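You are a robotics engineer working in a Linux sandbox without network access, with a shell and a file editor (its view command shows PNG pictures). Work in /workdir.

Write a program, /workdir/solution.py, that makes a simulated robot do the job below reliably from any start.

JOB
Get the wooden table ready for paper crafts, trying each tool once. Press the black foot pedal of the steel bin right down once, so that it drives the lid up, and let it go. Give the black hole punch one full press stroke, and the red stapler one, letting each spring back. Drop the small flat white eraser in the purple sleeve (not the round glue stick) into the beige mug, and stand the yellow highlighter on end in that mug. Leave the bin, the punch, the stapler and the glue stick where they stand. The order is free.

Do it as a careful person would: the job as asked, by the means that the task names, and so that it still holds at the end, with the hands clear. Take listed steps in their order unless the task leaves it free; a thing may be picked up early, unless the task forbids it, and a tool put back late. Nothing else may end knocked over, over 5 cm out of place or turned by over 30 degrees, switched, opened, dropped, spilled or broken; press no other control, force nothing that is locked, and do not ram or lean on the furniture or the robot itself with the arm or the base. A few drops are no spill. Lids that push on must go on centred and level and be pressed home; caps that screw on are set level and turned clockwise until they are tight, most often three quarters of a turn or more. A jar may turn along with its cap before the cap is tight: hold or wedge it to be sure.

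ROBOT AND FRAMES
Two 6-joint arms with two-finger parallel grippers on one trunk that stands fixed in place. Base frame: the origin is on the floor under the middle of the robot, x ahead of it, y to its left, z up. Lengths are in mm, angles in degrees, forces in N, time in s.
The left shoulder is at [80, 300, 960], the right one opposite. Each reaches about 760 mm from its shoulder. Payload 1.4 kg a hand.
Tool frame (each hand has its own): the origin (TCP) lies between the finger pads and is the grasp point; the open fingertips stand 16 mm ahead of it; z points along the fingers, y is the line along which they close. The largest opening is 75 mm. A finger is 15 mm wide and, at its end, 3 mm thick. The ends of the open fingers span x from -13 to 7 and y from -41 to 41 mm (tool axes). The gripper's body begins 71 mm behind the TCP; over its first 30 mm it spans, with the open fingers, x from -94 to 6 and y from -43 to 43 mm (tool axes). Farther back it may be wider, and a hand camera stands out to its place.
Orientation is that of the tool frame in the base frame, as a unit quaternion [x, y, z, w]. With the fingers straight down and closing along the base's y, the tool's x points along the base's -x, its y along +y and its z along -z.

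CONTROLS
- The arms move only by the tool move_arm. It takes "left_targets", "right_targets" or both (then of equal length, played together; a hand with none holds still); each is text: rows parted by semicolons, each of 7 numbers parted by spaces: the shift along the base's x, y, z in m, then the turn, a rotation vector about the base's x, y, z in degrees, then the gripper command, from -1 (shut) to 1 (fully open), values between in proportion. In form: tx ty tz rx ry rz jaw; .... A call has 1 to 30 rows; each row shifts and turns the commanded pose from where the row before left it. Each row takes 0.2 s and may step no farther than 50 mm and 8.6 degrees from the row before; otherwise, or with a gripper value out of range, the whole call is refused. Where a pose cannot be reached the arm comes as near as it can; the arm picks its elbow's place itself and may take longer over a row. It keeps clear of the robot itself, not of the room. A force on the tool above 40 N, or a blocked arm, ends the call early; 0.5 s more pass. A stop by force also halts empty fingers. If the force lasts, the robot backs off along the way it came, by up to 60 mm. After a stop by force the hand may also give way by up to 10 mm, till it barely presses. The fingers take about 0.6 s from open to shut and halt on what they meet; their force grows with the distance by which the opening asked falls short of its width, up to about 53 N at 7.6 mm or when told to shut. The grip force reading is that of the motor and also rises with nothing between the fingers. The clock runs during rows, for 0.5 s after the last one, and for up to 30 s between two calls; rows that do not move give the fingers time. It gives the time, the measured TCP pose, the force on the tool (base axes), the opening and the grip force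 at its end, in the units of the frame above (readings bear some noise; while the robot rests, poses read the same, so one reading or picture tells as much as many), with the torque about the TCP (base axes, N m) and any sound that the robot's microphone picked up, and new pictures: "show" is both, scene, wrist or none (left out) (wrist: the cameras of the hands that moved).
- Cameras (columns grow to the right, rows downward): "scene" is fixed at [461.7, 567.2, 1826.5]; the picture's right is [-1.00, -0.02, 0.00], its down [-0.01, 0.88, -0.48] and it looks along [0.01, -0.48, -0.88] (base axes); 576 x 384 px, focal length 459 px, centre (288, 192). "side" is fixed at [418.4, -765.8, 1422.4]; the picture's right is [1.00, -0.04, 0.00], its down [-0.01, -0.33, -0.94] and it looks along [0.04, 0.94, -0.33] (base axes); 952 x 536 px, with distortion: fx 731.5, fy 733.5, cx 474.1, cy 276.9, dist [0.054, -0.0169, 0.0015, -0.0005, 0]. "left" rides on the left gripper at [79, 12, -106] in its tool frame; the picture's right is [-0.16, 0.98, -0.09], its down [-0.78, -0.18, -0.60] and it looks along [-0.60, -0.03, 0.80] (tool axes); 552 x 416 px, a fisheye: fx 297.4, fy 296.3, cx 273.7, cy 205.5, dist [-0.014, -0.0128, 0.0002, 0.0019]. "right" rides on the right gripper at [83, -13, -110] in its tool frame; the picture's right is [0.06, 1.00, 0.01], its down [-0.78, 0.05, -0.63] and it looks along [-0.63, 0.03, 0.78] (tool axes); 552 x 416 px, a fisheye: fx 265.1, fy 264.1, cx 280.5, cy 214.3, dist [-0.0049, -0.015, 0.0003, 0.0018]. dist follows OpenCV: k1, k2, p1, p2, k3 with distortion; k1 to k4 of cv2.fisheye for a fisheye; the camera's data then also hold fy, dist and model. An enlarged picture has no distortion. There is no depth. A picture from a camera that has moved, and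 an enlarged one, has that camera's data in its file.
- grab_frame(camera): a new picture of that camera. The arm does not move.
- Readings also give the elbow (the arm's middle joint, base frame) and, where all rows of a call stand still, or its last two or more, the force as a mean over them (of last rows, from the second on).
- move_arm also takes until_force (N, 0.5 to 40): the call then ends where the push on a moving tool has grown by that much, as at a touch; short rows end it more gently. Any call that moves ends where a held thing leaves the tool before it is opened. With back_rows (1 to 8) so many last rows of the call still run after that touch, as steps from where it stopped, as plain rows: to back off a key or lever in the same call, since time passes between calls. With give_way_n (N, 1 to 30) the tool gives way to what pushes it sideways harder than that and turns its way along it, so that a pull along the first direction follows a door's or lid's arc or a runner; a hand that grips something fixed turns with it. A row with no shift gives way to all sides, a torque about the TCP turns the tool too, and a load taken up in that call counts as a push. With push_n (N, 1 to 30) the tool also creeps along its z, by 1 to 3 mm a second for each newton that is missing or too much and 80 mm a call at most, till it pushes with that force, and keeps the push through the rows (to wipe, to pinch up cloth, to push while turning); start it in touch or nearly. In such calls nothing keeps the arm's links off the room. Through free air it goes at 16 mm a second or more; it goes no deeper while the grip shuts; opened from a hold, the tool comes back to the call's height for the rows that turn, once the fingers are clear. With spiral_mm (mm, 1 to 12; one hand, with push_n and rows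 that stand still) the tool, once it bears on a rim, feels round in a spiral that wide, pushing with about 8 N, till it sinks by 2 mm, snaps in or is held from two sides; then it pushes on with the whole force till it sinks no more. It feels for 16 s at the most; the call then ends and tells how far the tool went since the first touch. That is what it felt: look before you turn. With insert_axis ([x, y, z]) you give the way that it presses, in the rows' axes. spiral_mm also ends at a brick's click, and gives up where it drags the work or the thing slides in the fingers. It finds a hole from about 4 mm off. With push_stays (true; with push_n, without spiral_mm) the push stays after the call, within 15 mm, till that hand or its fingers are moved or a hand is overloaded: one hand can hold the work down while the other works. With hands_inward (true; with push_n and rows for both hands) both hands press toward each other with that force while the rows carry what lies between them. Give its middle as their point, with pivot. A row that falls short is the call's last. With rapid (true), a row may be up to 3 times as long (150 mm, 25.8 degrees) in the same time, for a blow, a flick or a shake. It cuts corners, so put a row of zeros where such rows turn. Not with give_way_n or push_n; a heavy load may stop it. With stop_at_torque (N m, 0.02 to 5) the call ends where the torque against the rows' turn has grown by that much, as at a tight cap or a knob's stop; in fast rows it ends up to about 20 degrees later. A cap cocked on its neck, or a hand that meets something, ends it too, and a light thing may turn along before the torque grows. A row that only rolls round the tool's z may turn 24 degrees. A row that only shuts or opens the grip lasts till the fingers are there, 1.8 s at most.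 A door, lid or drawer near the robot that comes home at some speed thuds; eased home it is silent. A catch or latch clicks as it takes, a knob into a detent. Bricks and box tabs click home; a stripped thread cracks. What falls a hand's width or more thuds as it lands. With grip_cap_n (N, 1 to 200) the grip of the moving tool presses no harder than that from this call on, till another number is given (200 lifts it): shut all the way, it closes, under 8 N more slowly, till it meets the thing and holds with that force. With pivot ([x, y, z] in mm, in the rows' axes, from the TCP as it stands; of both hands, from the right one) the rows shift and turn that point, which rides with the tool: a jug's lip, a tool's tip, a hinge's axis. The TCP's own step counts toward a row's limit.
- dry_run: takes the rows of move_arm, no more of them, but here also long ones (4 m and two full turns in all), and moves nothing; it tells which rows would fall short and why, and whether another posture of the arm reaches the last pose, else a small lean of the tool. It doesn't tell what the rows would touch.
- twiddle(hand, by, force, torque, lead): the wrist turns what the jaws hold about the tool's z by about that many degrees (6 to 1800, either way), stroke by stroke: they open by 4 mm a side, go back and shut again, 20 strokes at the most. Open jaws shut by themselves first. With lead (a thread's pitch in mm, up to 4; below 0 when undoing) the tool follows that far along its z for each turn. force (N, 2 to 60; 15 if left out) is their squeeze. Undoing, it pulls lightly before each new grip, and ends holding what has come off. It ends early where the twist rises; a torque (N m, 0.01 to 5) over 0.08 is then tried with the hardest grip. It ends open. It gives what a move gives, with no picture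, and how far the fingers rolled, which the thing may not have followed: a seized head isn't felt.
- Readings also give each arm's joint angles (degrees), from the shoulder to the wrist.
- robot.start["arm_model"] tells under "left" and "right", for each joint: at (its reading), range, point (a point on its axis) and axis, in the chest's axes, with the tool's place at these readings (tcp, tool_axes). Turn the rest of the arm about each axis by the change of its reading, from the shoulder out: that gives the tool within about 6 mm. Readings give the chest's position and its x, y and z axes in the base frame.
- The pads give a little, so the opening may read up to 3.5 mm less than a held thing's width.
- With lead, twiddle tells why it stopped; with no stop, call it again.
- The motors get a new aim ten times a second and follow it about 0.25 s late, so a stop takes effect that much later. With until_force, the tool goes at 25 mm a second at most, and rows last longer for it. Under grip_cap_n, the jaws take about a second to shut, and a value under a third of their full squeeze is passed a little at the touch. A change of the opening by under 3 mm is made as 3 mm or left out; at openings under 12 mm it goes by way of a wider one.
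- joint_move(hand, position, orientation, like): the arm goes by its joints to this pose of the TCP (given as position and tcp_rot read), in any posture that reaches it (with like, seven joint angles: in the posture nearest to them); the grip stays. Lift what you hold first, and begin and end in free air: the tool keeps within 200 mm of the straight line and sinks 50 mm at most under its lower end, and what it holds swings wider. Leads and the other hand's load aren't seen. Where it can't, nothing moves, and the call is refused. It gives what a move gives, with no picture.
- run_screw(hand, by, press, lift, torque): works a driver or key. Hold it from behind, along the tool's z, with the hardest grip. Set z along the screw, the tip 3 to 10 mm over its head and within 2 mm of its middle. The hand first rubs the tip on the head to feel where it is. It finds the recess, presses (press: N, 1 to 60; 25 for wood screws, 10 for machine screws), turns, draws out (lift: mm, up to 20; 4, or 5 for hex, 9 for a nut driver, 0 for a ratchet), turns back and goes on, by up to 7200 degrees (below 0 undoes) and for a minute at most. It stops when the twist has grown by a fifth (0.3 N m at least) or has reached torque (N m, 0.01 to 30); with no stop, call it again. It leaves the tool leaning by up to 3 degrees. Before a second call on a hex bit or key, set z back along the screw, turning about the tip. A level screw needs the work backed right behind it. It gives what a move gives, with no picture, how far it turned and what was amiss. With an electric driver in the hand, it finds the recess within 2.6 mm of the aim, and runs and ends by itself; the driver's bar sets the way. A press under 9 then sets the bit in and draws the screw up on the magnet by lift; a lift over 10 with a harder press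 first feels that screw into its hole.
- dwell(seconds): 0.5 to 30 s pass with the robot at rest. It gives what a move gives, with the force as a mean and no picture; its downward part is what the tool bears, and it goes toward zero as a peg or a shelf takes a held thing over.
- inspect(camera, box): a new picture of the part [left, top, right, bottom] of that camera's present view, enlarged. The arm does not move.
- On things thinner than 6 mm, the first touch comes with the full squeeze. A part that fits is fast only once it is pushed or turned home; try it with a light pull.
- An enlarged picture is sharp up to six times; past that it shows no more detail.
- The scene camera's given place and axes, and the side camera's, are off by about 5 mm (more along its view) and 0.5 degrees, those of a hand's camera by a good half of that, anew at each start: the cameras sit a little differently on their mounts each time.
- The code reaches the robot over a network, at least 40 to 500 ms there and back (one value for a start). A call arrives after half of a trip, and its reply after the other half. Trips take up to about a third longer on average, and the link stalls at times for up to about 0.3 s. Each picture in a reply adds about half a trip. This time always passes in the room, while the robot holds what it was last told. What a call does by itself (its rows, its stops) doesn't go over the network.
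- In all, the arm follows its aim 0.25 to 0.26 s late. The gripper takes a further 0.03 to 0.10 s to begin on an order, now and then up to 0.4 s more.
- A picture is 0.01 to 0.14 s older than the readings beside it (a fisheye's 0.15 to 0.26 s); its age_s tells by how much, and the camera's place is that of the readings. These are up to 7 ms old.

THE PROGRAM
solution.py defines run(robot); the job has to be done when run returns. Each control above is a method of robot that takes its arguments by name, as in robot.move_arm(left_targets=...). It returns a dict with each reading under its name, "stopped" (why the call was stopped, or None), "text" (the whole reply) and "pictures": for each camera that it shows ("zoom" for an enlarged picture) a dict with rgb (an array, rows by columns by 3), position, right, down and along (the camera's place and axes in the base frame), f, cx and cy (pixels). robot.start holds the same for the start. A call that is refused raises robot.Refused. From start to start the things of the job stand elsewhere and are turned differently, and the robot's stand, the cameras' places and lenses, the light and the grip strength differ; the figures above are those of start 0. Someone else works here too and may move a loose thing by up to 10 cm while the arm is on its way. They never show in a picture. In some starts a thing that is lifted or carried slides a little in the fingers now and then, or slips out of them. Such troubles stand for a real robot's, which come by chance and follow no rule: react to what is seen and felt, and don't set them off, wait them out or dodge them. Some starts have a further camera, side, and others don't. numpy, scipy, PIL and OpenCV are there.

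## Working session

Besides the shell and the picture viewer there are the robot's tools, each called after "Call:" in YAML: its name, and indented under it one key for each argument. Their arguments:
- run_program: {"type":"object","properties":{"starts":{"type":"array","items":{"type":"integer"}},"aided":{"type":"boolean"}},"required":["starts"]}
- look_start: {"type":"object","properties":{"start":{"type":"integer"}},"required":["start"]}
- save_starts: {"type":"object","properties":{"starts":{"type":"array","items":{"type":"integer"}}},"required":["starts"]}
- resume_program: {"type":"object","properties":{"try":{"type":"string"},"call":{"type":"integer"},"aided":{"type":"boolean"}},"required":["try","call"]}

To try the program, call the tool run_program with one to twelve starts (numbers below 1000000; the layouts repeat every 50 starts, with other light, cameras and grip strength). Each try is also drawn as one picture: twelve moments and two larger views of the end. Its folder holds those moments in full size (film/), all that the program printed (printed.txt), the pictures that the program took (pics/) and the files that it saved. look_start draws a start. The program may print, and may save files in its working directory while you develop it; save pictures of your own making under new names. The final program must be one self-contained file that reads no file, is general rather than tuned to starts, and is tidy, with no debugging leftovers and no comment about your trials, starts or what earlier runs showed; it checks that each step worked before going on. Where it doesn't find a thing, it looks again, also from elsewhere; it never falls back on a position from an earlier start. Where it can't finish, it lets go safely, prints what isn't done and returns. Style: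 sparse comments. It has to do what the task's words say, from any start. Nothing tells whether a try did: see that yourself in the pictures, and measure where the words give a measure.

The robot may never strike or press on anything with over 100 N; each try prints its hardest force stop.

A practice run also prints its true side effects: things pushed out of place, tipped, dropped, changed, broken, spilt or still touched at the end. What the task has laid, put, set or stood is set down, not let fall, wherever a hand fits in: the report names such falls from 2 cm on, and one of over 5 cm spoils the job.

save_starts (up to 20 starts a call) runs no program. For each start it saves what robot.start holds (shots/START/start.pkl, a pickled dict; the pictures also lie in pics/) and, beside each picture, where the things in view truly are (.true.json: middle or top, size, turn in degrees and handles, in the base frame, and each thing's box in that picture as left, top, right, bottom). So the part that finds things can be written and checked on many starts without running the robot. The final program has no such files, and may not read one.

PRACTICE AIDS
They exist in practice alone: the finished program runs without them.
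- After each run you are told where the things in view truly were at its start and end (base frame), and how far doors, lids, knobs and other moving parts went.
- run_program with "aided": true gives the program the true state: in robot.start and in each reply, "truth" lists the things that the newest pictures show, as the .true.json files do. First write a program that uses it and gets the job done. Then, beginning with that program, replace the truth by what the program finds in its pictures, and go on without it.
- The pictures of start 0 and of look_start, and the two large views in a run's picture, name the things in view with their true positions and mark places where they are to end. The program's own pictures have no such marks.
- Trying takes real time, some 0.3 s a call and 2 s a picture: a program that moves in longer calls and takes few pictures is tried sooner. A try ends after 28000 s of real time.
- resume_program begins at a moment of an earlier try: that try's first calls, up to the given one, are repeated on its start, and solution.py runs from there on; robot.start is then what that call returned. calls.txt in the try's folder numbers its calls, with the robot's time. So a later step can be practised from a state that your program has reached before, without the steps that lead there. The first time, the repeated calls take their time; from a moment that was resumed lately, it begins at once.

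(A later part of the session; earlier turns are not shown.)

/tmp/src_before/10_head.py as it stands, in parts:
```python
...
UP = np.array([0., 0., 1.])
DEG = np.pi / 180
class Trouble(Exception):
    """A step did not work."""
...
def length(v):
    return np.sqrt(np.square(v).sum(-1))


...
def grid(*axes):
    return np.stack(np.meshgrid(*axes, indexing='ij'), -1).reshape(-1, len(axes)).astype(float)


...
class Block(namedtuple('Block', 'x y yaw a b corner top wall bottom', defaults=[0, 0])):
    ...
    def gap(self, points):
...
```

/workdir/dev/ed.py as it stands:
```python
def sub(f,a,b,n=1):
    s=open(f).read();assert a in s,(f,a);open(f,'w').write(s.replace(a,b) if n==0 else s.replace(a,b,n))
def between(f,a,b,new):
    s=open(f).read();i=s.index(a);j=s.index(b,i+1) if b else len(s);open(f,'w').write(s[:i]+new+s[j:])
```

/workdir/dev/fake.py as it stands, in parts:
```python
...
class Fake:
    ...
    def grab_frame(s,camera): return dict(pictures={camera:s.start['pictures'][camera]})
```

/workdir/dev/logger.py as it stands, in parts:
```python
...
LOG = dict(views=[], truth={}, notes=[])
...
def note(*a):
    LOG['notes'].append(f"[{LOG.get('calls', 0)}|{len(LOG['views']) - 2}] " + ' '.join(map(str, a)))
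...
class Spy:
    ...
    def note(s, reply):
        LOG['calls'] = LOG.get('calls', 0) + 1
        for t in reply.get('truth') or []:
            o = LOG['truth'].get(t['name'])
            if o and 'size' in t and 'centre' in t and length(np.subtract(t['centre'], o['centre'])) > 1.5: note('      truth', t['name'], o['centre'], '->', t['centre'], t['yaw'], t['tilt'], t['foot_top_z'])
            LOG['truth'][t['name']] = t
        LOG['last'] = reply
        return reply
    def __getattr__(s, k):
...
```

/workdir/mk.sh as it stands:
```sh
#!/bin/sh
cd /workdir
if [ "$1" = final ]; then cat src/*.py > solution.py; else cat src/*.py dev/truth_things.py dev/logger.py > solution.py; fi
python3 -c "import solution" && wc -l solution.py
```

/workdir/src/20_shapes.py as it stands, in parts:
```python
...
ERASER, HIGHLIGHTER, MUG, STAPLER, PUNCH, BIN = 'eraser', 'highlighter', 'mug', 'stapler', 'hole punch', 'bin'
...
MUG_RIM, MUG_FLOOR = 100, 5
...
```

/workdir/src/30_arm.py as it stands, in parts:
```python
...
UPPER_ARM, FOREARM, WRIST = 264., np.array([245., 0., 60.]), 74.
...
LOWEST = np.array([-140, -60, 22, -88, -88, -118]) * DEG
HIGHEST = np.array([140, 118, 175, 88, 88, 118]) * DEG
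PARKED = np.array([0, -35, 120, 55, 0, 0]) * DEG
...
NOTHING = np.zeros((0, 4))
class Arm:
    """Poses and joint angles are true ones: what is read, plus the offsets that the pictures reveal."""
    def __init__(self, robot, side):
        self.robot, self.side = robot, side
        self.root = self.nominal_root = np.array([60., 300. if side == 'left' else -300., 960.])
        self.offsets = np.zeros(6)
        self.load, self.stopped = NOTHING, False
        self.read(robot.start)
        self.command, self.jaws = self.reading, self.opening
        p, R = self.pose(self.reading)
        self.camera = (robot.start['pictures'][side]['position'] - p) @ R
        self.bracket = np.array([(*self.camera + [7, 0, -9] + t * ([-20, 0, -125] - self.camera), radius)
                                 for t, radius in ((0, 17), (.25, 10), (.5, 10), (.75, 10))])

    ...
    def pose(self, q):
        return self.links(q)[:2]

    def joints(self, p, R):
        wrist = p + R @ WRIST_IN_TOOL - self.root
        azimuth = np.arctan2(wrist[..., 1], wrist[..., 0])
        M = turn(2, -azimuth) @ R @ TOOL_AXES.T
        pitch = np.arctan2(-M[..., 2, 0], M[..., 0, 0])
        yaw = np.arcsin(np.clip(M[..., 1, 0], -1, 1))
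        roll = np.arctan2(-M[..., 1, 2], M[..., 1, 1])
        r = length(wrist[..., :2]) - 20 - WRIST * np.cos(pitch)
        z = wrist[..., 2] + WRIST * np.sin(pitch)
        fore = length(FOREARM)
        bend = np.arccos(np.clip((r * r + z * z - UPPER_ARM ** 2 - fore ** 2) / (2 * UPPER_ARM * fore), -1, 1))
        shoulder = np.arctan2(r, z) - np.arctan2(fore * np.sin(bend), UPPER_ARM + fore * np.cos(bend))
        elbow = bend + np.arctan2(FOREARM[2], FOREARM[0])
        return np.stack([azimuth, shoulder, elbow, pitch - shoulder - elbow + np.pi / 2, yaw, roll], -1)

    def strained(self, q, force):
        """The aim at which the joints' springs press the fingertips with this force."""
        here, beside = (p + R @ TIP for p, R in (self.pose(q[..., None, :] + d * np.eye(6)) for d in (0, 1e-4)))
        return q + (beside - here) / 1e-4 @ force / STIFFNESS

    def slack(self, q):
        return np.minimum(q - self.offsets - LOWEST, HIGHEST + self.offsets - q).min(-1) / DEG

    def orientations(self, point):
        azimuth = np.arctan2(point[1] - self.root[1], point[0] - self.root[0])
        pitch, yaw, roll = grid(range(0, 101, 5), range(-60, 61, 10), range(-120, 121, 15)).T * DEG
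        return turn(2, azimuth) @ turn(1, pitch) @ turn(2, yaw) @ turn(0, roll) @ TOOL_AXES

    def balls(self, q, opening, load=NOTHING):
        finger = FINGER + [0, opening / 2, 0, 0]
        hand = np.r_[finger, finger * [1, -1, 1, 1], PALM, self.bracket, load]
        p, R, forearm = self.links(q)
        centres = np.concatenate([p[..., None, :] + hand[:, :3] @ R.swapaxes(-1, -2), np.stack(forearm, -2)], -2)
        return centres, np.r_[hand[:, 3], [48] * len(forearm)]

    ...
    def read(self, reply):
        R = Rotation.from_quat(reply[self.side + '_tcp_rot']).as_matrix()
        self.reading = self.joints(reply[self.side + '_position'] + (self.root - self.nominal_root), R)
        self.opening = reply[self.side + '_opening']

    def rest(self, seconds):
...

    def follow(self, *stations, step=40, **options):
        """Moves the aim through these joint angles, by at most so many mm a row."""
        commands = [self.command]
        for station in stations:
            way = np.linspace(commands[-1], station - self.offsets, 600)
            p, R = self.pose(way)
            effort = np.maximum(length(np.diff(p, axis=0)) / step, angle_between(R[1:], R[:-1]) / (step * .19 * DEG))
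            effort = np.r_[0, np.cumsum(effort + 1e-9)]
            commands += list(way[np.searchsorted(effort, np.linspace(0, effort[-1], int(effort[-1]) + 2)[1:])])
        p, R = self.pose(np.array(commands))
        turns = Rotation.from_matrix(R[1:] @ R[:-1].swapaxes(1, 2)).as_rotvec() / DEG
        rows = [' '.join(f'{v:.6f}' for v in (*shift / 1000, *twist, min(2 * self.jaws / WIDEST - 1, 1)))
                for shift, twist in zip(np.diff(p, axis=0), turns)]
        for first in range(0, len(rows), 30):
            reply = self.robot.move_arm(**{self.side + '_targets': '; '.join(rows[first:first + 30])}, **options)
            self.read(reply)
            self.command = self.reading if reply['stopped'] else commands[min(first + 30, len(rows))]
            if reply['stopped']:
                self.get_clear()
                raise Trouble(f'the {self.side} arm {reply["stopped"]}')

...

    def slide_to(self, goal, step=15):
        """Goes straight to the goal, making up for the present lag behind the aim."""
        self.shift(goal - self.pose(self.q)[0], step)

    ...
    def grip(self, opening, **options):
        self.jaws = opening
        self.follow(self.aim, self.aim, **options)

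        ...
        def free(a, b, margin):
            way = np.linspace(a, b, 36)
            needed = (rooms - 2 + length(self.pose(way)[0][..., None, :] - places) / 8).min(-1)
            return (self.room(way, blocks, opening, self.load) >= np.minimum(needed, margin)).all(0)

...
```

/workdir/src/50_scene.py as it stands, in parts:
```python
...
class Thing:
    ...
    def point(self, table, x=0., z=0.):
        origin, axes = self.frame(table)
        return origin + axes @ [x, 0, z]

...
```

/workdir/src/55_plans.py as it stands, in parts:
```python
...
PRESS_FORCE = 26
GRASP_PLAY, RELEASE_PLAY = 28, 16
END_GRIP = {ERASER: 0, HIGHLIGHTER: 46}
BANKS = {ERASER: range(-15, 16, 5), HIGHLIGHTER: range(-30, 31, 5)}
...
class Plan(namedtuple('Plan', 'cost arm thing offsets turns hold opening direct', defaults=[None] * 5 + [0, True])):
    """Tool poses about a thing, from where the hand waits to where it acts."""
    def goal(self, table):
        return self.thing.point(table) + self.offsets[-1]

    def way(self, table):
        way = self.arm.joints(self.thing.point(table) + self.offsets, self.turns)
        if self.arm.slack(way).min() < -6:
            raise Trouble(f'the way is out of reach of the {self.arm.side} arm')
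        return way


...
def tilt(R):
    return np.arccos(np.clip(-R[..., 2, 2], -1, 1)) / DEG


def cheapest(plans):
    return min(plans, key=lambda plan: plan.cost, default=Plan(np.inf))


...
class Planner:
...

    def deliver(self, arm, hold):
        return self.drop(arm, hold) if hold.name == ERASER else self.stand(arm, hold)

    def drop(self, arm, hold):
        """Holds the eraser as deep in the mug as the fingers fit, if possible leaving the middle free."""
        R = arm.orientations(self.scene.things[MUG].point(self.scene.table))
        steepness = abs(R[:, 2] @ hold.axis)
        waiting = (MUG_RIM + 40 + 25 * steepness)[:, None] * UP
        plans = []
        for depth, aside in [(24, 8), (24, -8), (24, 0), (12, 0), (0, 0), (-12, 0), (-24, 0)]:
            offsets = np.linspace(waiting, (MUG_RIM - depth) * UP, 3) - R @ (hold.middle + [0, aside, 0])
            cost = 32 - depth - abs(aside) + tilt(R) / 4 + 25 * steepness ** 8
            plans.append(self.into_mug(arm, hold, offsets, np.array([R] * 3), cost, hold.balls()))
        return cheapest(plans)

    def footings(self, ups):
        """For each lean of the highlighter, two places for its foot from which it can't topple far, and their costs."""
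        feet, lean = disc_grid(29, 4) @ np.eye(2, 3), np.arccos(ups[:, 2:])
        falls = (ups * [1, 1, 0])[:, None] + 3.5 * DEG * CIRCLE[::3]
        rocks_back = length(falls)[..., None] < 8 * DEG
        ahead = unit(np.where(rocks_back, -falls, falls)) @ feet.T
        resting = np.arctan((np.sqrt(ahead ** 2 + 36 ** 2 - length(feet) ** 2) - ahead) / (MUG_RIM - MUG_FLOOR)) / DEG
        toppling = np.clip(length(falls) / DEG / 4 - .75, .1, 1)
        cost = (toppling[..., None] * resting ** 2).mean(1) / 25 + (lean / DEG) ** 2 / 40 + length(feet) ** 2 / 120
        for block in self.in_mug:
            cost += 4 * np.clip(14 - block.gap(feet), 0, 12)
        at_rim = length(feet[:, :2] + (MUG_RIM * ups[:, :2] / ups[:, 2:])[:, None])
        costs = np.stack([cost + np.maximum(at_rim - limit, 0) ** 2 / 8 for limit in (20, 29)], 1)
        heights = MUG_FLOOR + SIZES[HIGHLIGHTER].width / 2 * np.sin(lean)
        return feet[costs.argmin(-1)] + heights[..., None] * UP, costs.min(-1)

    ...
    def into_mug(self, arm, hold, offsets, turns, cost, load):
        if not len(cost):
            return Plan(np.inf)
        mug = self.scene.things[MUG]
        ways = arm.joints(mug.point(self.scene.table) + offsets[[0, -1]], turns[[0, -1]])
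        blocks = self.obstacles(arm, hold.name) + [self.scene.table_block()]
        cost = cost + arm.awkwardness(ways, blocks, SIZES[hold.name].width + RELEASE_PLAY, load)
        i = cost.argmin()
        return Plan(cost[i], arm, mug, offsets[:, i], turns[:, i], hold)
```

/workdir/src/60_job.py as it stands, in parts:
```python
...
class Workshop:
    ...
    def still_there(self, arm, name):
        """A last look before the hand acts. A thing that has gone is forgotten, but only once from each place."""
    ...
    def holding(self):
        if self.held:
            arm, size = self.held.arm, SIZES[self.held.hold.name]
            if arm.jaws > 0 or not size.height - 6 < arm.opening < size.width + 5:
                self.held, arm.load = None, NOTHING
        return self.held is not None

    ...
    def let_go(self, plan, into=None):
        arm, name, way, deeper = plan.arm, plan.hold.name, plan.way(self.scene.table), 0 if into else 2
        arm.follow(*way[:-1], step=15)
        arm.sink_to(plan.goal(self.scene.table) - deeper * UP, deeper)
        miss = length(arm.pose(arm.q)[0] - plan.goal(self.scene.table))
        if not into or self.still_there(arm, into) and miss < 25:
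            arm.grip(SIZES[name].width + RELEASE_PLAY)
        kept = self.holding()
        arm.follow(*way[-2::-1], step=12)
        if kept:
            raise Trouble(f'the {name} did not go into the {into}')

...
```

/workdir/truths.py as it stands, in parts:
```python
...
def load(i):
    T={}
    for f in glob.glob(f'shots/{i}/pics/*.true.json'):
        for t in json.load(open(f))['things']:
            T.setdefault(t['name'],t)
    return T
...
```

View /workdir/runs/036_start372/film.png

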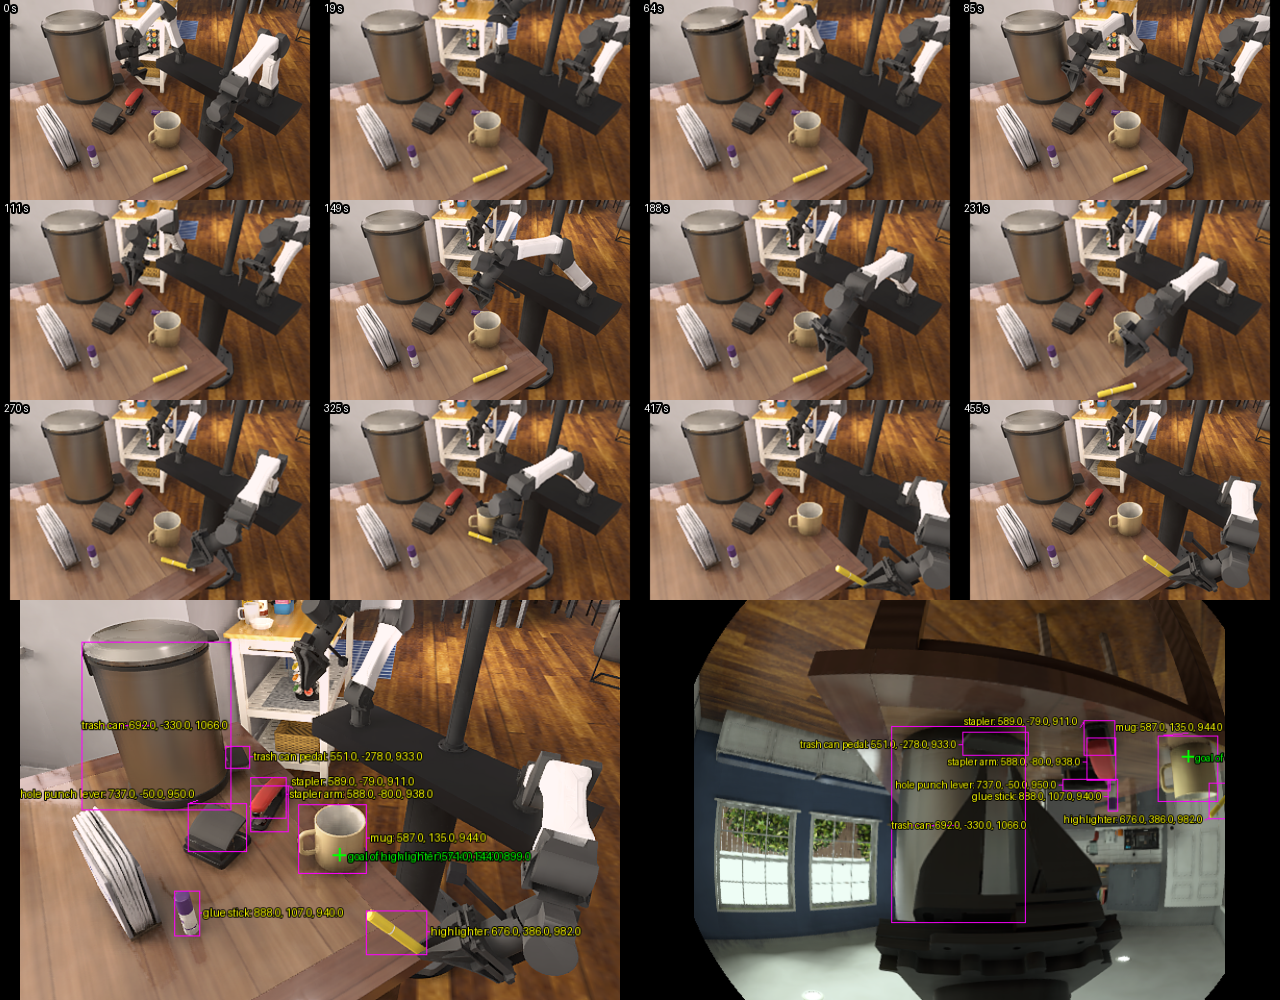

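```bash
cd /workdir && sed -n '/^\[1[0-9][0-9]|/p' runs/036_start372/notes.txt | sed -E 's/ +/ /g; s/truth highlighter \[[^]]*\] ->/T/; s/\.0,/,/g' | cut -c1-150 | sed -n '5,200p'; sed -n '190,209p' runs/036_start372/calls.txt | tr '\n' ';'; python3 - <<'E'
import pickle,numpy as np
np.set_printoptions(precision=1,suppress=True,linewidth=190)
L=pickle.load(open('/workdir/runs/036_start372/log.pkl','rb'))
for i,v in enumerate(L['views']):
    if i>44 and v[0]=='left': print(i-2,v[0],np.degrees(v[2][0][0]),v[2][0][1])
print(L['last']['text'][:1500])
E
```

```text
[103|22] truth eraser [615, 178, 993.0] -> [614, 178, 905.0] 167.0 0 [899, 911.0]
[103|22] at [-1.2 -1.2 1.1] rot 2 lag 2 aimz 10 open 38.1 [0.1, -0.3, 0.3] 
[104|22] at [-0.7 -2.1 51.6] rot 1 lag 1 aimz -5 open 38.1 [-13, 2.2, -7.9] 
[107|23] shows eraser True
[107|23] on floor [ -2.4 -2.9 170. ] true [ -3.5 -1.3 167. ] eye [-43.6 33.5 331.4]
[111|25] in place highlighter True {'sta': 1, 'hig': 2, 'mug': 1, 'hol': 1, 'bin': 1, 'glu': 1, 'nap': 1} err(0,0,0,-1)
[111|25] plan highlighter left cost 128 tilt 41 bank 10 -40 False [ 1.1 60. 37.9 41.2 -4.1 20.1]
[112|25] T [791, 289, 903.0] -17.0 0 [894, 911.0]
[112|25] at [-7.8 -2.4 29.9] rot 1 lag 1 aimz -9 open 45.2 [-5.5, 0.5, 0.2] 
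[113|25] at [-1.1 1. 4.4] rot 1 lag 1 aimz -16 open 45.2 [1.6, -0.2, 5.8] 
[114|25] at [-1.2 1. 4.2] rot 1 lag 1 aimz -20 open 45.2 [-5.5, -0.5, 5.5] 
[115|25] at [-0.3 -0.3 4.7] rot 1 lag 1 aimz -21 open 45.2 [0.6, 0.6, 5.8] 
[119|28] at [ 2.1 -0.6 2.7] rot 1 lag 1 aimz -19 open 25.2 [-4.6, -0.5, 2.5] 
[120|28] at [ 2.2 -0.8 2.2] rot 2 lag 2 aimz -23 open 25.2 [3.7, 0, 8.4] 
[121|28] at [1.8 0.1 2.5] rot 2 lag 2 aimz -24 open 25.2 [9.5, -0.8, 7.6] 
[122|28] at [1.5 0.5 2.3] rot 3 lag 3 aimz -23 open 25.2 [4.5, 0.4, 6.6] 
[123|28] at [1.4 0.5 2.3] rot 3 lag 3 aimz -23 open 25.2 [4.9, -0.3, 6.4] 
[124|28] at [ 1.2 -1.3 -0.1] rot 3 lag 3 aimz -21 open 0.0 [1.3, 0.4, 3.5] 
[125|28] at [-20.8 -6.6 45.3] rot 1 lag 1 aimz 11 open 0.0 [3.7, -0.2, -1.0] 
[130|31] find highlighter [790.3 289.4 6. 1. ] err(-1,0,0,-0)
[130|31] TROUBLE the highlighter is not in the hand
[134|33] in place highlighter True {'sta': 1, 'mug': 0, 'hol': 1, 'bin': 1, 'glu': 1, 'nap': 1, 'hig': 2} err(-0,1,0,-0)
[134|33] plan highlighter left cost 231 tilt 54 bank 25 -50 False [-1. 69.9 27.3 28.6 -5.6 35.3]
[135|33] at [-13.6 -3.2 21.7] rot 1 lag 1 aimz -2 open 45.2 [-11.7, -0.8, -1.8] 
[136|33] at [1.3 0.4 9.2] rot 1 lag 3 aimz -32 open 45.2 [-12.1, -0.7, 4.8] 
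[137|33] at [2.7 0.8 7.9] rot 1 lag 4 aimz -35 open 45.2 [3.9, 0, 6.1] 
[138|33] at [2.3 0.9 7.9] rot 2 lag 4 aimz -35 open 45.2 [5, 0, 6.6] 
[139|33] at [2.1 0.6 7.6] rot 2 lag 5 aimz -35 open 45.2 [4.9, -1.3, 5.4] 
[141|34] at [ 0.8 -0.3 3.7] rot 2 lag 4 aimz -31 open 26.2 [3.5, 0.3, 4.2] 
[142|34] at [ 0.5 -0. 3.7] rot 2 lag 5 aimz -37 open 26.2 [6.9, -0.7, 6.3] 
[143|34] T [794, 286, 903.0] -25.0 4 [893, 912.0]
[143|34] at [3.5 1.5 2. ] rot 3 lag 6 aimz -35 open 15.0 [3.4, 0, 3.9] 
[144|34] T [789, 322, 902.0] -24.0 96 [893, 912.0]
[145|34] T [790, 326, 902.0] -24.0 72 [891, 913.0]
[146|34] at [-48.9 -13.4 22.8] rot 10 lag 1 aimz 11 open 0.0 [7.3, 0.5, -0.4] 
[146|34] TROUBLE the left arm stopped in row 7 (left hand): the held thing left the tool; the commanded pose is now the measured one
[151|37] find highlighter [789.2 326.3 5.8 1. ] err(-1,0,0,-1)
[155|39] in place highlighter True {'sta': 1, 'mug': 1, 'hol': 1, 'bin': 1, 'glu': 1, 'nap': 1, 'hig': 2} err(-1,0,0,-1)
[155|39] plan highlighter left cost 246 tilt 54 bank 25 -50 False [ 2.5 71.1 25. 29.8 -6.5 36. ]
[156|39] at [-13.6 -5.1 34.1] rot 1 lag 1 aimz -15 open 44.5 [-15.2, -0.7, -2.4] 
[157|39] at [2.2 2.6 9. ] rot 2 lag 2 aimz -26 open 44.5 [-9.5, 0.3, 2.0] 
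[158|39] at [4.7 2.1 8.7] rot 3 lag 3 aimz -30 open 44.5 [3, 0.4, 2.5] 
[159|39] at [4.2 2. 8.7] rot 4 lag 4 aimz -30 open 44.5 [6.1, 0.2, 3.2] 
[160|39] at [3.3 2.4 8.8] rot 5 lag 5 aimz -30 open 44.5 [16.1, 0.6, 1.3] 
[163|41] at [ 0.7 -0.4 4.1] rot 4 lag 4 aimz -26 open 25.2 [6, 0.2, 1.6] 
[164|41] at [ 0.4 -0.2 3.7] rot 4 lag 4 aimz -31 open 25.2 [7.7, 0.6, 5.0] 
[165|41] at [-0.1 0. 2.6] rot 4 lag 4 aimz -30 open 15.3 [5.6, 1.2, 2.7] 
[166|41] T [764, 327, 954.0] -25.0 68 [940, 968.0]
[166|41] LAY
[167|41] T [649, 313, 955.0] -60.0 63 [940, 969.0]
[168|41] T [658, 305, 935.0] -60.0 64 [922, 949.0]
[169|41] T [671, 298, 904.0] -60.0 65 [891, 916.0]
[170|41] T [673, 297, 902.0] -60.0 66 [891, 914.0]
[172|41] T [669, 297, 903.0] -60.0 67 [891, 914.0]
[173|41] T [668, 296, 902.0] -60.0 72 [891, 913.0]
[179|44] find highlighter [669.2 297. 5.2 1. ] err(1,1,0,-1)
[184|46] in place highlighter True {'sta': 1, 'mug': 1, 'hol': 1, 'bin': 1, 'glu': 1, 'nap': 1, 'hig': 2} err(1,1,0,-1)
[184|46] plan highlighter left cost 52 tilt 25 bank -15 20 True [ 11.7 56.2 45.5 58.1 -14.7 -107.3]
[185|46] at [-7.3 -4.1 24.3] rot 2 lag 2 aimz -3 open 45.2 [0.1, 1.4, -0.7] 
[186|46] at [ 1.3 2.6 17.7] rot 1 lag 1 aimz -22 open 45.2 [-0.4, 0.2, 1.6] 
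[187|46] at [ 0.6 -0.4 4.7] rot 1 lag 1 aimz -15 open 45.2 [10.4, 3.8, 2.8] 
[189|47] at [ 0.5 -0.4 4.4] rot 1 lag 1 aimz -14 open 25.2 [-3.2, 0.3, -0.5] 
[190|47] at [0.3 1.1 4.8] rot 1 lag 1 aimz -21 open 25.2 [-2.4, -0.1, 1.7] 
[191|47] at [0.4 0.5 1. ] rot 1 lag 1 aimz -17 open 15.0 [-0.7, 0.1, 0.9] 
[192|47] T [656, 298, 974.0] -61.0 71 [963, 985.0]
[193|47] T [658, 299, 986.0] -62.0 73 [976, 997.0]
[194|47] T [659, 299, 988.0] -62.0 74 [978, 999.0]
[196|49] in place mug True {'sta': 1, 'mug': 2, 'hol': 1, 'bin': 1, 'glu': 1, 'nap': 1} err(1,1,0,1)
[196|49] plan mug left cost 23 tilt 73 bank 1 20 True [-23.2 32.2 83.3 2.1 50.1 -21. ]
[198|51] in hand highlighter [43.2 0. 27.5] 20 -> [43.9 0. 26.3] 18 true [45.8 -1.6 27.9]
[198|51] STAND lean [-2. -2.] at top [-2. -2.] foot [12. 20. 5.4] closing [-0.5 0.9 0. ] mug [618.4 179.9] holds 20 20
[199|51] T [675, 303, 906.0] -63.0 77 [892, 920.0]
190 299.7 s move_arm;191 301.4 s move_arm;192 303.5 s move_arm;193 305.4 s move_arm;194 306.6 s dwell;195 306.9 s grab_frame;196 307.4 s grab_frame;197 308.1 s inspect;198 308.4 s inspect;199 312.0 s move_arm;200 317.7 s move_arm;201 320.2 s move_arm;202 322.7 s move_arm;203 325.3 s move_arm;204 325.5 s grab_frame;205 325.7 s grab_frame;206 326.1 s grab_frame;207 332.3 s move_arm;208 333.4 s move_arm;209 334.7 s dwell;44 left [  12.    62.1   16.2   82.8  -12.5 -104.4] 45.2
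46 left [  11.1   56.6   42.9   61.6  -12.5 -106. ] 45.2
47 left [  11.8   60.7   16.3   82.4  -12.4 -104.3] 15.0
51 left [  -7.6   53.1   46.4   68.3    8.9 -118.2] 15.0
54 left [  12.5   61.8   13.8   84.   -13.3 -102.6] 15.0
57 left [  12.5   61.8   13.8   84.   -13.3 -102.6] 15.0
60 left [  12.5   61.8   13.8   84.   -13.3 -102.6] 15.0
61 left [  22.2   59.1   29.3   77.7  -27.9 -105.3] 15.0
62 left [  29.7   68.8   16.1   73.   -35.6 -117.1] 15.0
63 left [  29.7   68.8   16.1   73.   -35.6 -117.1] 15.0
64 left [  27.9   67.1   19.5   70.7  -35.7 -117.5] 15.0
65 left [  27.9   67.4   18.4   70.6  -35.7 -117.5] 15.0
66 left [  27.2   69.7   15.2   72.3  -35.8 -117.5] 15.0
69 left [  27.2   70.1   14.2   72.7  -35.8 -117.5] 15.0
72 left [  27.2   70.3   13.8   73.   -35.8 -117.5] 15.0
73 left [  27.3   68.5   20.6   69.8  -36.1 -117.6] 15.0
74 left [  27.5   69.2   19.5   70.5  -36.2 -117.6] 15.0
77 left [  27.5   68.9   20.5   69.7  -36.2 -117.7] 15.0
78 left [  23.7   69.4   18.1   73.6  -37.4 -112.1] 15.0
79 left [  23.8   68.8   20.2   72.1  -37.8 -112.3] 15.0
taken
```

```bash
cd /workdir && cat > solution.py <<'E'
def run(robot):
    print(robot.start['text'])
    print(robot.start['stopped'], list(robot.start))
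E
```

```text
(no output)
```

Call:
resume_program:
  try: "036_start372"
  call: 193

```text
start 372: the program ran to its end; ended at 305 s after 0 calls; force stops 0; side effects: highlighter is still touched; picture: runs/037_start372/film.png
truly, at the start (base frame, mm): trash can pedal middle [551.0, -278.0, 933.0], turned to -0.0 degrees (shut 0.0, open 6.0); hole punch lever middle [737.0, -51.0, 950.0], turned to -0.0 degrees (shut 0.0, open 16.0); stapler arm middle [588.0, -80.0, 938.0], turned to -0.0 degrees (shut 0.0, open 9.0); eraser middle [548.0, 45.0, 900.0], turned 129.0 degrees; cart mug top [618.0, 180.0, 899.0], turned -4.0 degrees; highlighter middle [718.0, 308.0, 903.0], turned -16.0 degrees; mug middle [636.0, 178.0, 944.0], turned -4.0 degrees; stapler middle [589.0, -79.0, 911.0], turned -147.0 degrees; trash can middle [692.0, -330.0, 1066.0], turned -110.0 degrees; hole punch middle [746.0, -47.0, 912.0], turned -71.0 degrees
truly, at the end (base frame, mm): trash can pedal middle [551.0, -278.0, 933.0], turned to -0.0 degrees (shut 0.0, open 6.0); hole punch lever middle [737.0, -50.0, 950.0], turned to -0.0 degrees (shut 0.0, open 16.0); stapler arm middle [588.0, -80.0, 938.0], turned to -0.0 degrees (shut 0.0, open 9.0); eraser middle [614.0, 178.0, 905.0], turned 167.0 degrees; cart mug top [618.0, 180.0, 899.0], turned -4.0 degrees; highlighter middle [659.0, 299.0, 988.0], turned -62.0 degrees; mug middle [636.0, 178.0, 944.0], turned -4.0 degrees; glue stick middle [888.0, 107.0, 940.0], turned 79.0 degrees; stapler middle [589.0, -79.0, 911.0], turned -147.0 degrees; trash can middle [692.0, -330.0, 1066.0], turned -110.0 degrees; hole punch middle [746.0, -47.0, 912.0], turned -71.0 degrees
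truly, parts that move: trash can pedal turns from 0 (shut) to 6 (open) degrees: -0 at the start, -0 to 6.5 on the way, -0 at the end; hole punch lever turns from 0 (shut) to 16 (open) degrees: -0 at the start, -0 to 16 on the way, -0 at the end; stapler arm turns from 0 (shut) to 9 (open) degrees: -0 at the start, -0 to 9 on the way, -0 at the end; trash can lid turns from 0 (shut) to 94 (open) degrees: -0 at the start, -0 to 20 on the way, -0 at the end
clock: 305.4
left_position: [628.8, 339.9, 992.0]
left_tcp_rot: [0.82, -0.534, 0.2, -0.044]
left_ft_force: [-4.8, -1.1, -0.2]
left_wrist_torque: [0.01, -0.08, 0.06]
left_opening: 15.0
left_finger_force: 25.5
left_joint angles: [-11.8, 60.4, 0.0, 17.3, 82.0, 77.6, 104.3]
left_elbow: [304.1, 351.0, 1089.9]
left hand out of reach, approached as far as the arm can: row 1 (row 1: the arm can't take that pose from this posture; short by 23.0 mm and 4.0 degrees)
right_position: [291.9, -298.4, 1047.3]
right_tcp_rot: [-0.004, 0.938, 0.002, 0.347]
right_ft_force: [-0.4, -0.3, 0.1]
right_wrist_torque: [0.01, 0.02, 0.01]
right_opening: 11.9
right_finger_force: 0.1
right_joint angles: [0.3, -34.6, 0.0, 119.6, 54.4, 89.7, -0.2]
right_elbow: [-70.1, -301.0, 1176.9]
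left joints allow a turn about the tool's z of: [0.0, -10.0]
chest position: [0.1, 0.1, 960.0]
chest axes: [[1.0, 0.0, 0.0], [0.0, 1.0, 0.0], [0.0, 0.0, 1.0]]
None ['stopped', 'text', 'clock', 'left_position', 'left_tcp_rot', 'left_ft_force', 'left_wrist_torque', 'left_opening', 'left_finger_force', 'left_joint angles', 'left_elbow', 'left hand out of reach, approached as far as the arm can', 'right_position', 'right_tcp_rot', 'right_ft_force', 'right_wrist_torque', 'right_opening', 'right_finger_force', 'right_joint angles', 'right_elbow', "left joints allow a turn about the tool's z of", 'chest position', 'chest axes', 'pictures', 'arm_model']
```

```bash
cd /workdir && cat src/10_head.py src/30_arm.py > solution.py && cat >> solution.py <<'E'
def run(robot):
    np.set_printoptions(precision=1, suppress=True, linewidth=190)
    robot.start['pictures'] = {'left': robot.grab_frame(camera='left')['pictures']['left']}
    arm = Arm(robot, 'left'); arm.jaws = 0
    def show(tag, r=None):
        print(tag, 'q', arm.reading / DEG, 'lag', (arm.command - arm.reading) / DEG, arm.pose(arm.command)[0] - arm.pose(arm.reading)[0],
              r and [l for l in r['text'].split('\n') if not l.startswith(('left_', 'right', 'chest'))], r and r['left_joint angles'])
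    def jm(q):
        p, R = arm.pose(q)
        try:
            r = robot.joint_move(hand='left', position=p.tolist(), orientation=Rotation.from_matrix(R).as_quat().tolist())
            arm.read(r); arm.command = q; show('jm', r)
        except robot.Refused as e: print('refused', e)
    show('start')
    q = np.array([12, 42, 42, 70, -12, -104]) * DEG
    jm(q)
    arm.follow(q, q); show('still')
    for d in (8, -8):
        arm.follow(q + d * DEG * np.array([1, .5, .5, 1, 1, 1]), q); show(d)
    q = q + [0, -.1, .1, 0, 0, 0]
    jm(q)
    jm(q)
    arm.follow(q, q); show('still')
    for d in (8, -8):
        arm.follow(q + d * DEG * np.array([1, .5, .5, 1, 1, 1]), q); show(d)
    arm.follow(PARKED); show('parked')
E
```

```text
(no output)
```

Call:
resume_program:
  try: "036_start372"
  call: 193

```text
start 372: the program ran to its end; ended at 324 s after 11 calls; force stops 0; side effects: highlighter is still touched; picture: runs/038_start372/film.png
truly, at the start (base frame, mm): trash can pedal middle [551.0, -278.0, 933.0], turned to -0.0 degrees (shut 0.0, open 6.0); hole punch lever middle [737.0, -51.0, 950.0], turned to -0.0 degrees (shut 0.0, open 16.0); stapler arm middle [588.0, -80.0, 938.0], turned to -0.0 degrees (shut 0.0, open 9.0); eraser middle [548.0, 45.0, 900.0], turned 129.0 degrees; cart mug top [618.0, 180.0, 899.0], turned -4.0 degrees; highlighter middle [718.0, 308.0, 903.0], turned -16.0 degrees; mug middle [636.0, 178.0, 944.0], turned -4.0 degrees; stapler middle [589.0, -79.0, 911.0], turned -147.0 degrees; trash can middle [692.0, -330.0, 1066.0], turned -110.0 degrees; hole punch middle [746.0, -47.0, 912.0], turned -71.0 degrees
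truly, at the end (base frame, mm): trash can pedal middle [551.0, -278.0, 933.0], turned to -0.0 degrees (shut 0.0, open 6.0); hole punch lever middle [737.0, -50.0, 950.0], turned to -0.0 degrees (shut 0.0, open 16.0); stapler arm middle [588.0, -80.0, 938.0], turned to -0.0 degrees (shut 0.0, open 9.0); eraser middle [614.0, 178.0, 905.0], turned 167.0 degrees; cart mug top [618.0, 180.0, 899.0], turned -4.0 degrees; highlighter middle [274.0, 298.0, 995.0], turned -175.0 degrees; mug middle [636.0, 178.0, 944.0], turned -4.0 degrees; stapler middle [589.0, -79.0, 911.0], turned -147.0 degrees; trash can middle [692.0, -330.0, 1066.0], turned -110.0 degrees
truly, parts that move: trash can pedal turns from 0 (shut) to 6 (open) degrees: -0 at the start, -0 to -0 on the way, -0 at the end; hole punch lever turns from 0 (shut) to 16 (open) degrees: -0 at the start, -0 to -0 on the way, -0 at the end; stapler arm turns from 0 (shut) to 9 (open) degrees: -0 at the start, -0 to -0 on the way, -0 at the end
start q [  11.8   60.4   17.3   82.   -12.4 -104.3] lag [0. 0. 0. 0. 0. 0.] [0. 0. 0.] None None
jm q [  11.8   42.4   43.    69.3  -12.2 -104.1] lag [ 0.2 -0.4 -1.   0.7  0.2  0.1] [-1.2  2.   8.1] ['clock: 306.9'] [-11.8, 42.4, 0.0, 43.1, 69.2, 77.8, 104.1]
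still q [  11.8   42.4   43.4   69.3  -12.2 -104.2] lag [ 0.2 -0.4 -1.4  0.7  0.2  0.2] [-0.5  2.  10.3] None None
8 q [  12.1   42.7   42.3   70.4  -11.5 -103.8] lag [-0.1 -0.7 -0.3 -0.4 -0.5 -0.2] [ 1.3 -2.  10. ] None None
-8 q [  11.8   41.4   42.4   69.6  -12.1 -104.1] lag [ 0.2  0.6 -0.4  0.4  0.1  0.1] [ 0.2  2.1 -3.7] None None
jm q [  11.8   37.7   46.8   70.2  -12.  -104.1] lag [ 0.2 -1.4  1.  -0.2  0.   0.1] [-3.6  1.3  7. ] ['clock: 313.6'] [-11.8, 37.5, 0.0, 47.0, 70.0, 78.0, 104.2]
jm q [  11.8   37.7   46.8   70.2  -12.  -104.1] lag [ 0.2 -1.4  0.9 -0.2  0.   0.1] [-3.6  1.3  7.1] ['clock: 314.5'] [-11.8, 37.5, 0.0, 47.0, 70.0, 78.0, 104.2]
still q [  11.8   37.7   46.8   70.2  -12.  -104.1] lag [ 0.2 -1.4  0.9 -0.2  0.   0.1] [-3.6  1.3  7.1] None None
8 q [  12.2   36.7   48.8   69.9  -11.5 -103.8] lag [-0.2 -0.4 -1.1  0.1 -0.5 -0.2] [ 1.5 -3.2 10.5] None None
-8 q [  12.    34.6   49.7   68.7  -12.3 -104.1] lag [ 0.   1.7 -2.   1.3  0.3  0.1] [ 2.4  1.8 -5. ] None None
parked q [  0.3 -34.6 119.6  55.4  -0.3   0.1] lag [-0.3 -0.4  0.4 -0.4  0.3 -0.1] [-0.3 -0.5 -0.3] None None
```

```bash
cd /workdir && cp -r src /tmp/src_v2 && python3 - <<'E'
exec(open('/workdir/dev/ed.py').read())
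import inspect; print(open('/workdir/dev/ed.py').read())
E
```

```text
def sub(f,a,b,n=1):
    s=open(f).read();assert a in s,(f,a);open(f,'w').write(s.replace(a,b) if n==0 else s.replace(a,b,n))
def between(f,a,b,new):
    s=open(f).read();i=s.index(a);j=s.index(b,i+1) if b else len(s);open(f,'w').write(s[:i]+new+s[j:])
```

```bash
cd /workdir && python3 - <<'E'
exec(open('/workdir/dev/ed.py').read())
f='src/30_arm.py'
sub(f,"        self.load, self.stopped = NOTHING, False\n","        self.load = NOTHING\n")
sub(f,"    def joints(self, p, R):","    def joints(self, p, R, least_bend=0):")
sub(f,"""        bend = np.arccos(np.clip((r * r + z * z - UPPER_ARM ** 2 - fore ** 2) / (2 * UPPER_ARM * fore), -1, 1))
""","""        stretch = (r * r + z * z - UPPER_ARM ** 2 - fore ** 2) / (2 * UPPER_ARM * fore)
        bend = np.arccos(np.clip(stretch, -1, np.cos(least_bend)))
""")
sub(f,"    def strained(self","""    def nearest_joints(self, p, R):
        return np.clip(self.joints(p, R, 9 * DEG), LOWEST + self.offsets, HIGHEST + self.offsets)

    def strained(self""")
sub(f,"        self.opening = reply[self.side + '_opening']\n","        self.opening, self.posture = reply[self.side + '_opening'], reply[self.side + '_joint angles']\n")
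sub(f,'''    def follow(self, *stations, step=40, **options):
        """Moves the aim through these joint angles, by at most so many mm a row."""
''','''    def drive(self, stations, step, **options):
        """Moves the aim through these joint angles, by at most so many mm a row; tells why if it halts."""
''')
between(f,"            self.command = self.reading if reply['stopped'] else commands","    def slide_to",'''            if reply['stopped'] or 'out of reach' in reply['text']:
                self.command = self.reading
                return reply['stopped'] or 'fell short of its aim'
            self.command = commands[min(first + 30, len(rows))]
        return None

    def follow(self, *stations, step=40, **options):
        halt = self.drive(stations, step, **options)
        if halt:
            self.get_clear()
            raise Trouble(f'the {self.side} arm {halt}')

    def get_clear(self):
        """Rises after a halt. Rows are relative, so only a move to an absolute pose makes the aim known again."""
        way = self.line(50 * UP, 15)
        self.drive(way, 15)
        p, R = self.pose(way[-1] - self.offsets)
        reply = self.robot.joint_move(hand=self.side, position=(p - self.root + self.nominal_root).tolist(),
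                                      orientation=Rotation.from_matrix(R).as_quat().tolist(), like=self.posture)
        self.read(reply)
        self.command = self.reading if reply['stopped'] else way[-1] - self.offsets

    def line(self, by, step):
        p, R = self.pose(self.aim)
        return self.nearest_joints(np.linspace(p, p + by, int(length(by) / (.9 * step)) + 2)[1:], R)

    def shift(self, by, step=15):
        self.follow(*self.line(by, step), step=step)

''')
f='src/55_plans.py'
sub(f,"""        way = self.arm.joints(self.thing.point(table) + self.offsets, self.turns)
        if self.arm.slack(way).min() < -6:
            raise Trouble(f'the way is out of reach of the {self.arm.side} arm')
        return way
""","""        places = self.thing.point(table) + self.offsets
        if self.arm.slack(self.arm.joints(places, self.turns)).min() < -6:
            raise Trouble(f'the way is out of reach of the {self.arm.side} arm')
        return self.arm.nearest_joints(places, self.turns)
""")
sub(f,"""    def deliver(self, arm, hold):
""","""    def deliver(self, arm, hold):
        if MUG not in self.scene.things:
            return Plan(np.inf)
""")
sub(f,"GRASP_PLAY, RELEASE_PLAY = 28, 16\n","GRASP_PLAY = 28\nRELEASE_OPENING = {ERASER: 31, HIGHLIGHTER: 33}\n")
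sub(f,"SIZES[hold.name].width + RELEASE_PLAY","RELEASE_OPENING[hold.name]")
sub(f,"            cost += 4 * np.clip(14 - block.gap(feet), 0, 12)\n","            cost += np.clip(18 - block.gap(feet), 0, 14) ** 2 / 4\n")
between(f,'        """Holds the eraser as deep in the mug',"    def footings",'''        """Holds the eraser low in the mug and to one side, so that the middle stays free."""
        R = arm.orientations(self.scene.things[MUG].point(self.scene.table))
        steepness = abs(R[:, 2] @ hold.axis)
        waiting = (MUG_RIM + 40 + 25 * steepness)[:, None] * UP
        sideways = np.multiply.outer([0, .4, 1], R[:, :, 1] * [1, 1, 0])
        plans = []
        for depth, aside in [*grid((24, 12, 4), (-12, -8, 0, 8, 12)), (-4, 0), (-12, 0), (-24, 0)]:
            heights = np.array(np.broadcast_arrays(waiting, (MUG_RIM - depth + 6) * UP, (MUG_RIM - depth) * UP))
            offsets = heights + aside * sideways - R @ hold.middle
            cost = 40 - depth - 3.5 * abs(aside) + tilt(R) / 4 + 25 * steepness ** 8 + 60 * R[:, 2, 1] ** 2
            plans.append(self.into_mug(arm, hold, offsets, np.array([R] * 3), cost, hold.balls()))
        return cheapest(plans)

''')
f='src/60_job.py'
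between(f,"        miss = length(arm.pose(arm.q)[0] - plan.goal(self.scene.table))","        kept = self.holding()",'''        miss = arm.pose(arm.q)[0] - plan.goal(self.scene.table)
        if miss[2] > 7:
            arm.shift((miss[2] - 4) * UP, 6)
        if not into or self.still_there(arm, into) and length(miss) < 25:
            arm.grip(RELEASE_OPENING[name])
''')
E
grep -n "RELEASE_PLAY\|\.stopped" src/*.py dev/logger.py; cat dev/ptest.py | head -40
```

```text
exec(open('dev/lab.py').read())
def RR(p): return np.reshape(p.turns,(-1,3,3))[-1]
def desc(p): return f"{p.arm.side[0]}{p.cost:.0f}/t{tilt(RR(p)):.0f}" if np.isfinite(p.cost) else 'NONE'
for i in map(int,sys.argv[1:]):
    r=types.SimpleNamespace(start=pickle.load(open(f'shots/{i}/start.pkl','rb')));arms=[Arm(r,s) for s in('left','right')];sc=Scene(arms)
    sc.things,sc.state[0]=true_things(load(i));pl=Planner(sc);o=[];t=time.time()
    if MUG not in sc.things: sc.things[MUG]=Thing(shape_of(MUG),[251,813,162*DEG,1])
    for th in sc.things.values():
        og,ax=th.frame(0);pl.scene.on_table+=th.corners(0)
    for n in LEVERS: o.append(n[:3]+':'+desc(pl.press(n)))
    for n in SIZES:
      for k in range(3):
        p=pl.pick(n,40+60*k)
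        if not np.isfinite(p.cost): o.append(n[:3]+':NONE');break
        s=f"{n[:3]}:{desc(p)} b{np.arcsin(abs(RR(p)[2,1]))/DEG:.0f} l{p.hold.angle/DEG:.0f}{chr(87)*(p.opening>55)}>"
        if p.direct:
            d=pl.deliver(p.arm,p.hold)
            o.append(s+desc(d)+(f" h{(d.offsets[-1]+RR(d)@p.hold.middle)[2]:.0f}" if n==ERASER else f" lean{np.arccos(min(1,-RR(d)[2]@p.hold.axis))/DEG:.0f} ft{(d.offsets[-1]+RR(d)@(p.hold.middle+61*p.hold.axis))[:2]@unit(-(RR(d)@p.hold.axis)[:2]):.0f}"));break
        d=pl.lay(p.arm,p.hold);o.append(s+f'lay{length(d.thing.place[:2]-sc.things[n].place[:2]):.0f}');sc.things[n].place=d.thing.place
      del sc.things[n]
    print(i,*o,f'{time.time()-t:.0f}s',sep=' | ',flush=True)
```

```bash
cd /workdir && sed -i 's/f" h{(d.offsets\[-1\]+RR(d)@p.hold.middle)\[2\]:.0f}"/f" h{(d.offsets[-1]+RR(d)@p.hold.middle)[2]:.0f} a{length((d.offsets[-1]+RR(d)@p.hold.middle)[:2]):.0f} st{np.arcsin(RR(d)[2]@p.hold.axis)\/DEG:.0f} bk{np.arcsin(RR(d)[2,1])\/DEG:.0f}"/; s/    for n in LEVERS: o.append/    for n in []: o.append/; s/for n in SIZES:/for n in [ERASER]:/' dev/ptest.py && nproc && ls shots | sort -n | awk '$1<38' | xargs -P 4 -n 5 python3 dev/ptest.py 2>&1 | sort -n | cut -c1-120
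```

```text
2
Still running in the background as job /tmp/bash_jobs.1000/66301f6775b2 (pid 13101).
```

```bash
cat /tmp/bash_jobs.1000/66301f6775b2/stdout /tmp/bash_jobs.1000/66301f6775b2/stderr
```

```text
2
0 | era:l39/t20 b0 l-20>l36/t41 h96 a12 st-19 bk12 | 53s
1 | era:l97/t41 b10 l-40>l66/t61 h96 a12 st-20 bk-8 | 77s
2 | era:l35/t22 b10 l-20>l21/t25 h76 a12 st-2 bk-12 | 99s
3 | era:l39/t10 b10 l0>l25/t35 h88 a11 st-30 bk-17 | 68s
4 | era:l33/t11 b5 l10>l25/t35 h88 a11 st-39 bk17 | 117s
5 | era:l34/t30 b5 l-30>l25/t30 h88 a12 st3 bk-14 | 98s
6 | era:l50/t40 b0 l-40>l39/t46 h96 a12 st-4 bk14 | 49s
7 | era:l41/t21 b5 l-20>l36/t46 h96 a12 st-23 bk-14 | 104s
8 | era:l48/t14 b10 l-10>l34/t46 h96 a12 st-33 bk14 | 59s
9 | era:l40/t11 b5 l10>l30/t40 h96 a11 st-43 bk-19 | 70s
10 | era:l39/t21 b5 l-20>l29/t35 h88 a11 st-11 bk-17 | 58s
11 | era:l34/t20 b0 l-20>l28/t35 h88 a11 st-11 bk17 | 58s
12 | era:l37/t10 b0 l-10>l34/t40 h96 a8 st-29 bk10 | 64s
13 | era:l58/t14 b10 l10>l36/t46 h96 a12 st-52 bk-14 | 80s
14 | era:l49/t21 b5 l-20>l41/t50 h96 a12 st-28 bk11 | 54s
15 | era:l68/t15 b15 l0>l32/t44 h96 a12 st-40 bk16 | 68s
16 | era:l42/t40 b5 l-40>l27/t31 h88 a12 st11 bk14 | 99s
17 | era:l36/t5 b5 l0>l23/t25 h76 a12 st-21 bk12 | 119s
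18 | era:l32/t11 b5 l-10>l27/t35 h88 a11 st-20 bk-17 | 93s
19 | era:l41/t20 b0 l-20>l36/t46 h96 a12 st-23 bk14 | 50s
20 | era:l77/t21 b5 l-20>l70/t65 h112 a0 st-45 bk0 | 82s
21 | era:l48/t25 b15 l-20>l21/t25 h76 a12 st-2 bk-12 | 129s
22 | era:l46/t30 b0 l-30>l38/t48 h96 a12 st-16 bk14 | 31s
23 | era:l39/t11 b5 l-10>l35/t46 h96 a12 st-33 bk14 | 52s
24 | era:l32/t20 b0 l-20>l26/t30 h88 a12 st-6 bk14 | 85s
25 | era:l30/t5 b5 l0>l24/t31 h88 a12 st-26 bk16 | 112s
26 | era:r97/t40 b0 l-40>r85/t80 h124 a0 st-40 bk0 | 45s
27 | era:l34/t21 b5 l-20>l26/t30 h88 a12 st-6 bk-14 | 117s
28 | era:l31/t20 b0 l-20>l26/t30 h88 a12 st-6 bk14 | 50s
29 | era:l45/t30 b0 l-30>l36/t41 h96 a12 st-9 bk-12 | 24s
30 | era:l83/t30 b5 l-30>l73/t65 h112 a0 st-35 bk0 | 76s
31 | era:l41/t21 b5 l-20>l36/t46 h96 a12 st-23 bk14 | 66s
32 | era:l32/t20 b0 l-20>l29/t35 h88 a11 st-11 bk-17 | 73s
33 | era:l31/t11 b5 l-10>l25/t30 h88 a12 st-16 bk-14 | 80s
34 | era:l39/t30 b5 l-30>l27/t35 h88 a11 st-1 bk-17 | 34s
35 | era:l41/t21 b5 l-20>l36/t46 h96 a12 st-23 bk14 | 61s
36 | era:l89/t31 b10 l-30>l67/t61 h96 a12 st-30 bk-8 | 80s
37 | era:l38/t10 b10 l0>l24/t35 h88 a11 st-30 bk-17 | 89s
```

```bash
cd /workdir && python3 - <<'E'
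exec(open('/workdir/dev/ed.py').read())
sub('src/55_plans.py',"[*grid((24, 12, 4), (-12, -8, 0, 8, 12)), (-4, 0), (-12, 0), (-24, 0)]","[(14, 12), (14, -12), (4, 12), (4, -12), (0, 0), (-12, 0), (-24, 0)]")
sub('dev/logger.py',"        LOG['last'] = reply\n","""        odd = [l for l in reply.get('text', '').split('\\n') if l and not l.startswith(('left_', 'right_', 'chest', 'clock', 'taken')) and 'joints allow' not in l]
        if odd: note('ODD', *odd)
        LOG['last'] = reply
""")
E
./mk.sh; awk 'length>120' src/*.py
```

```text
1597 solution.py
```

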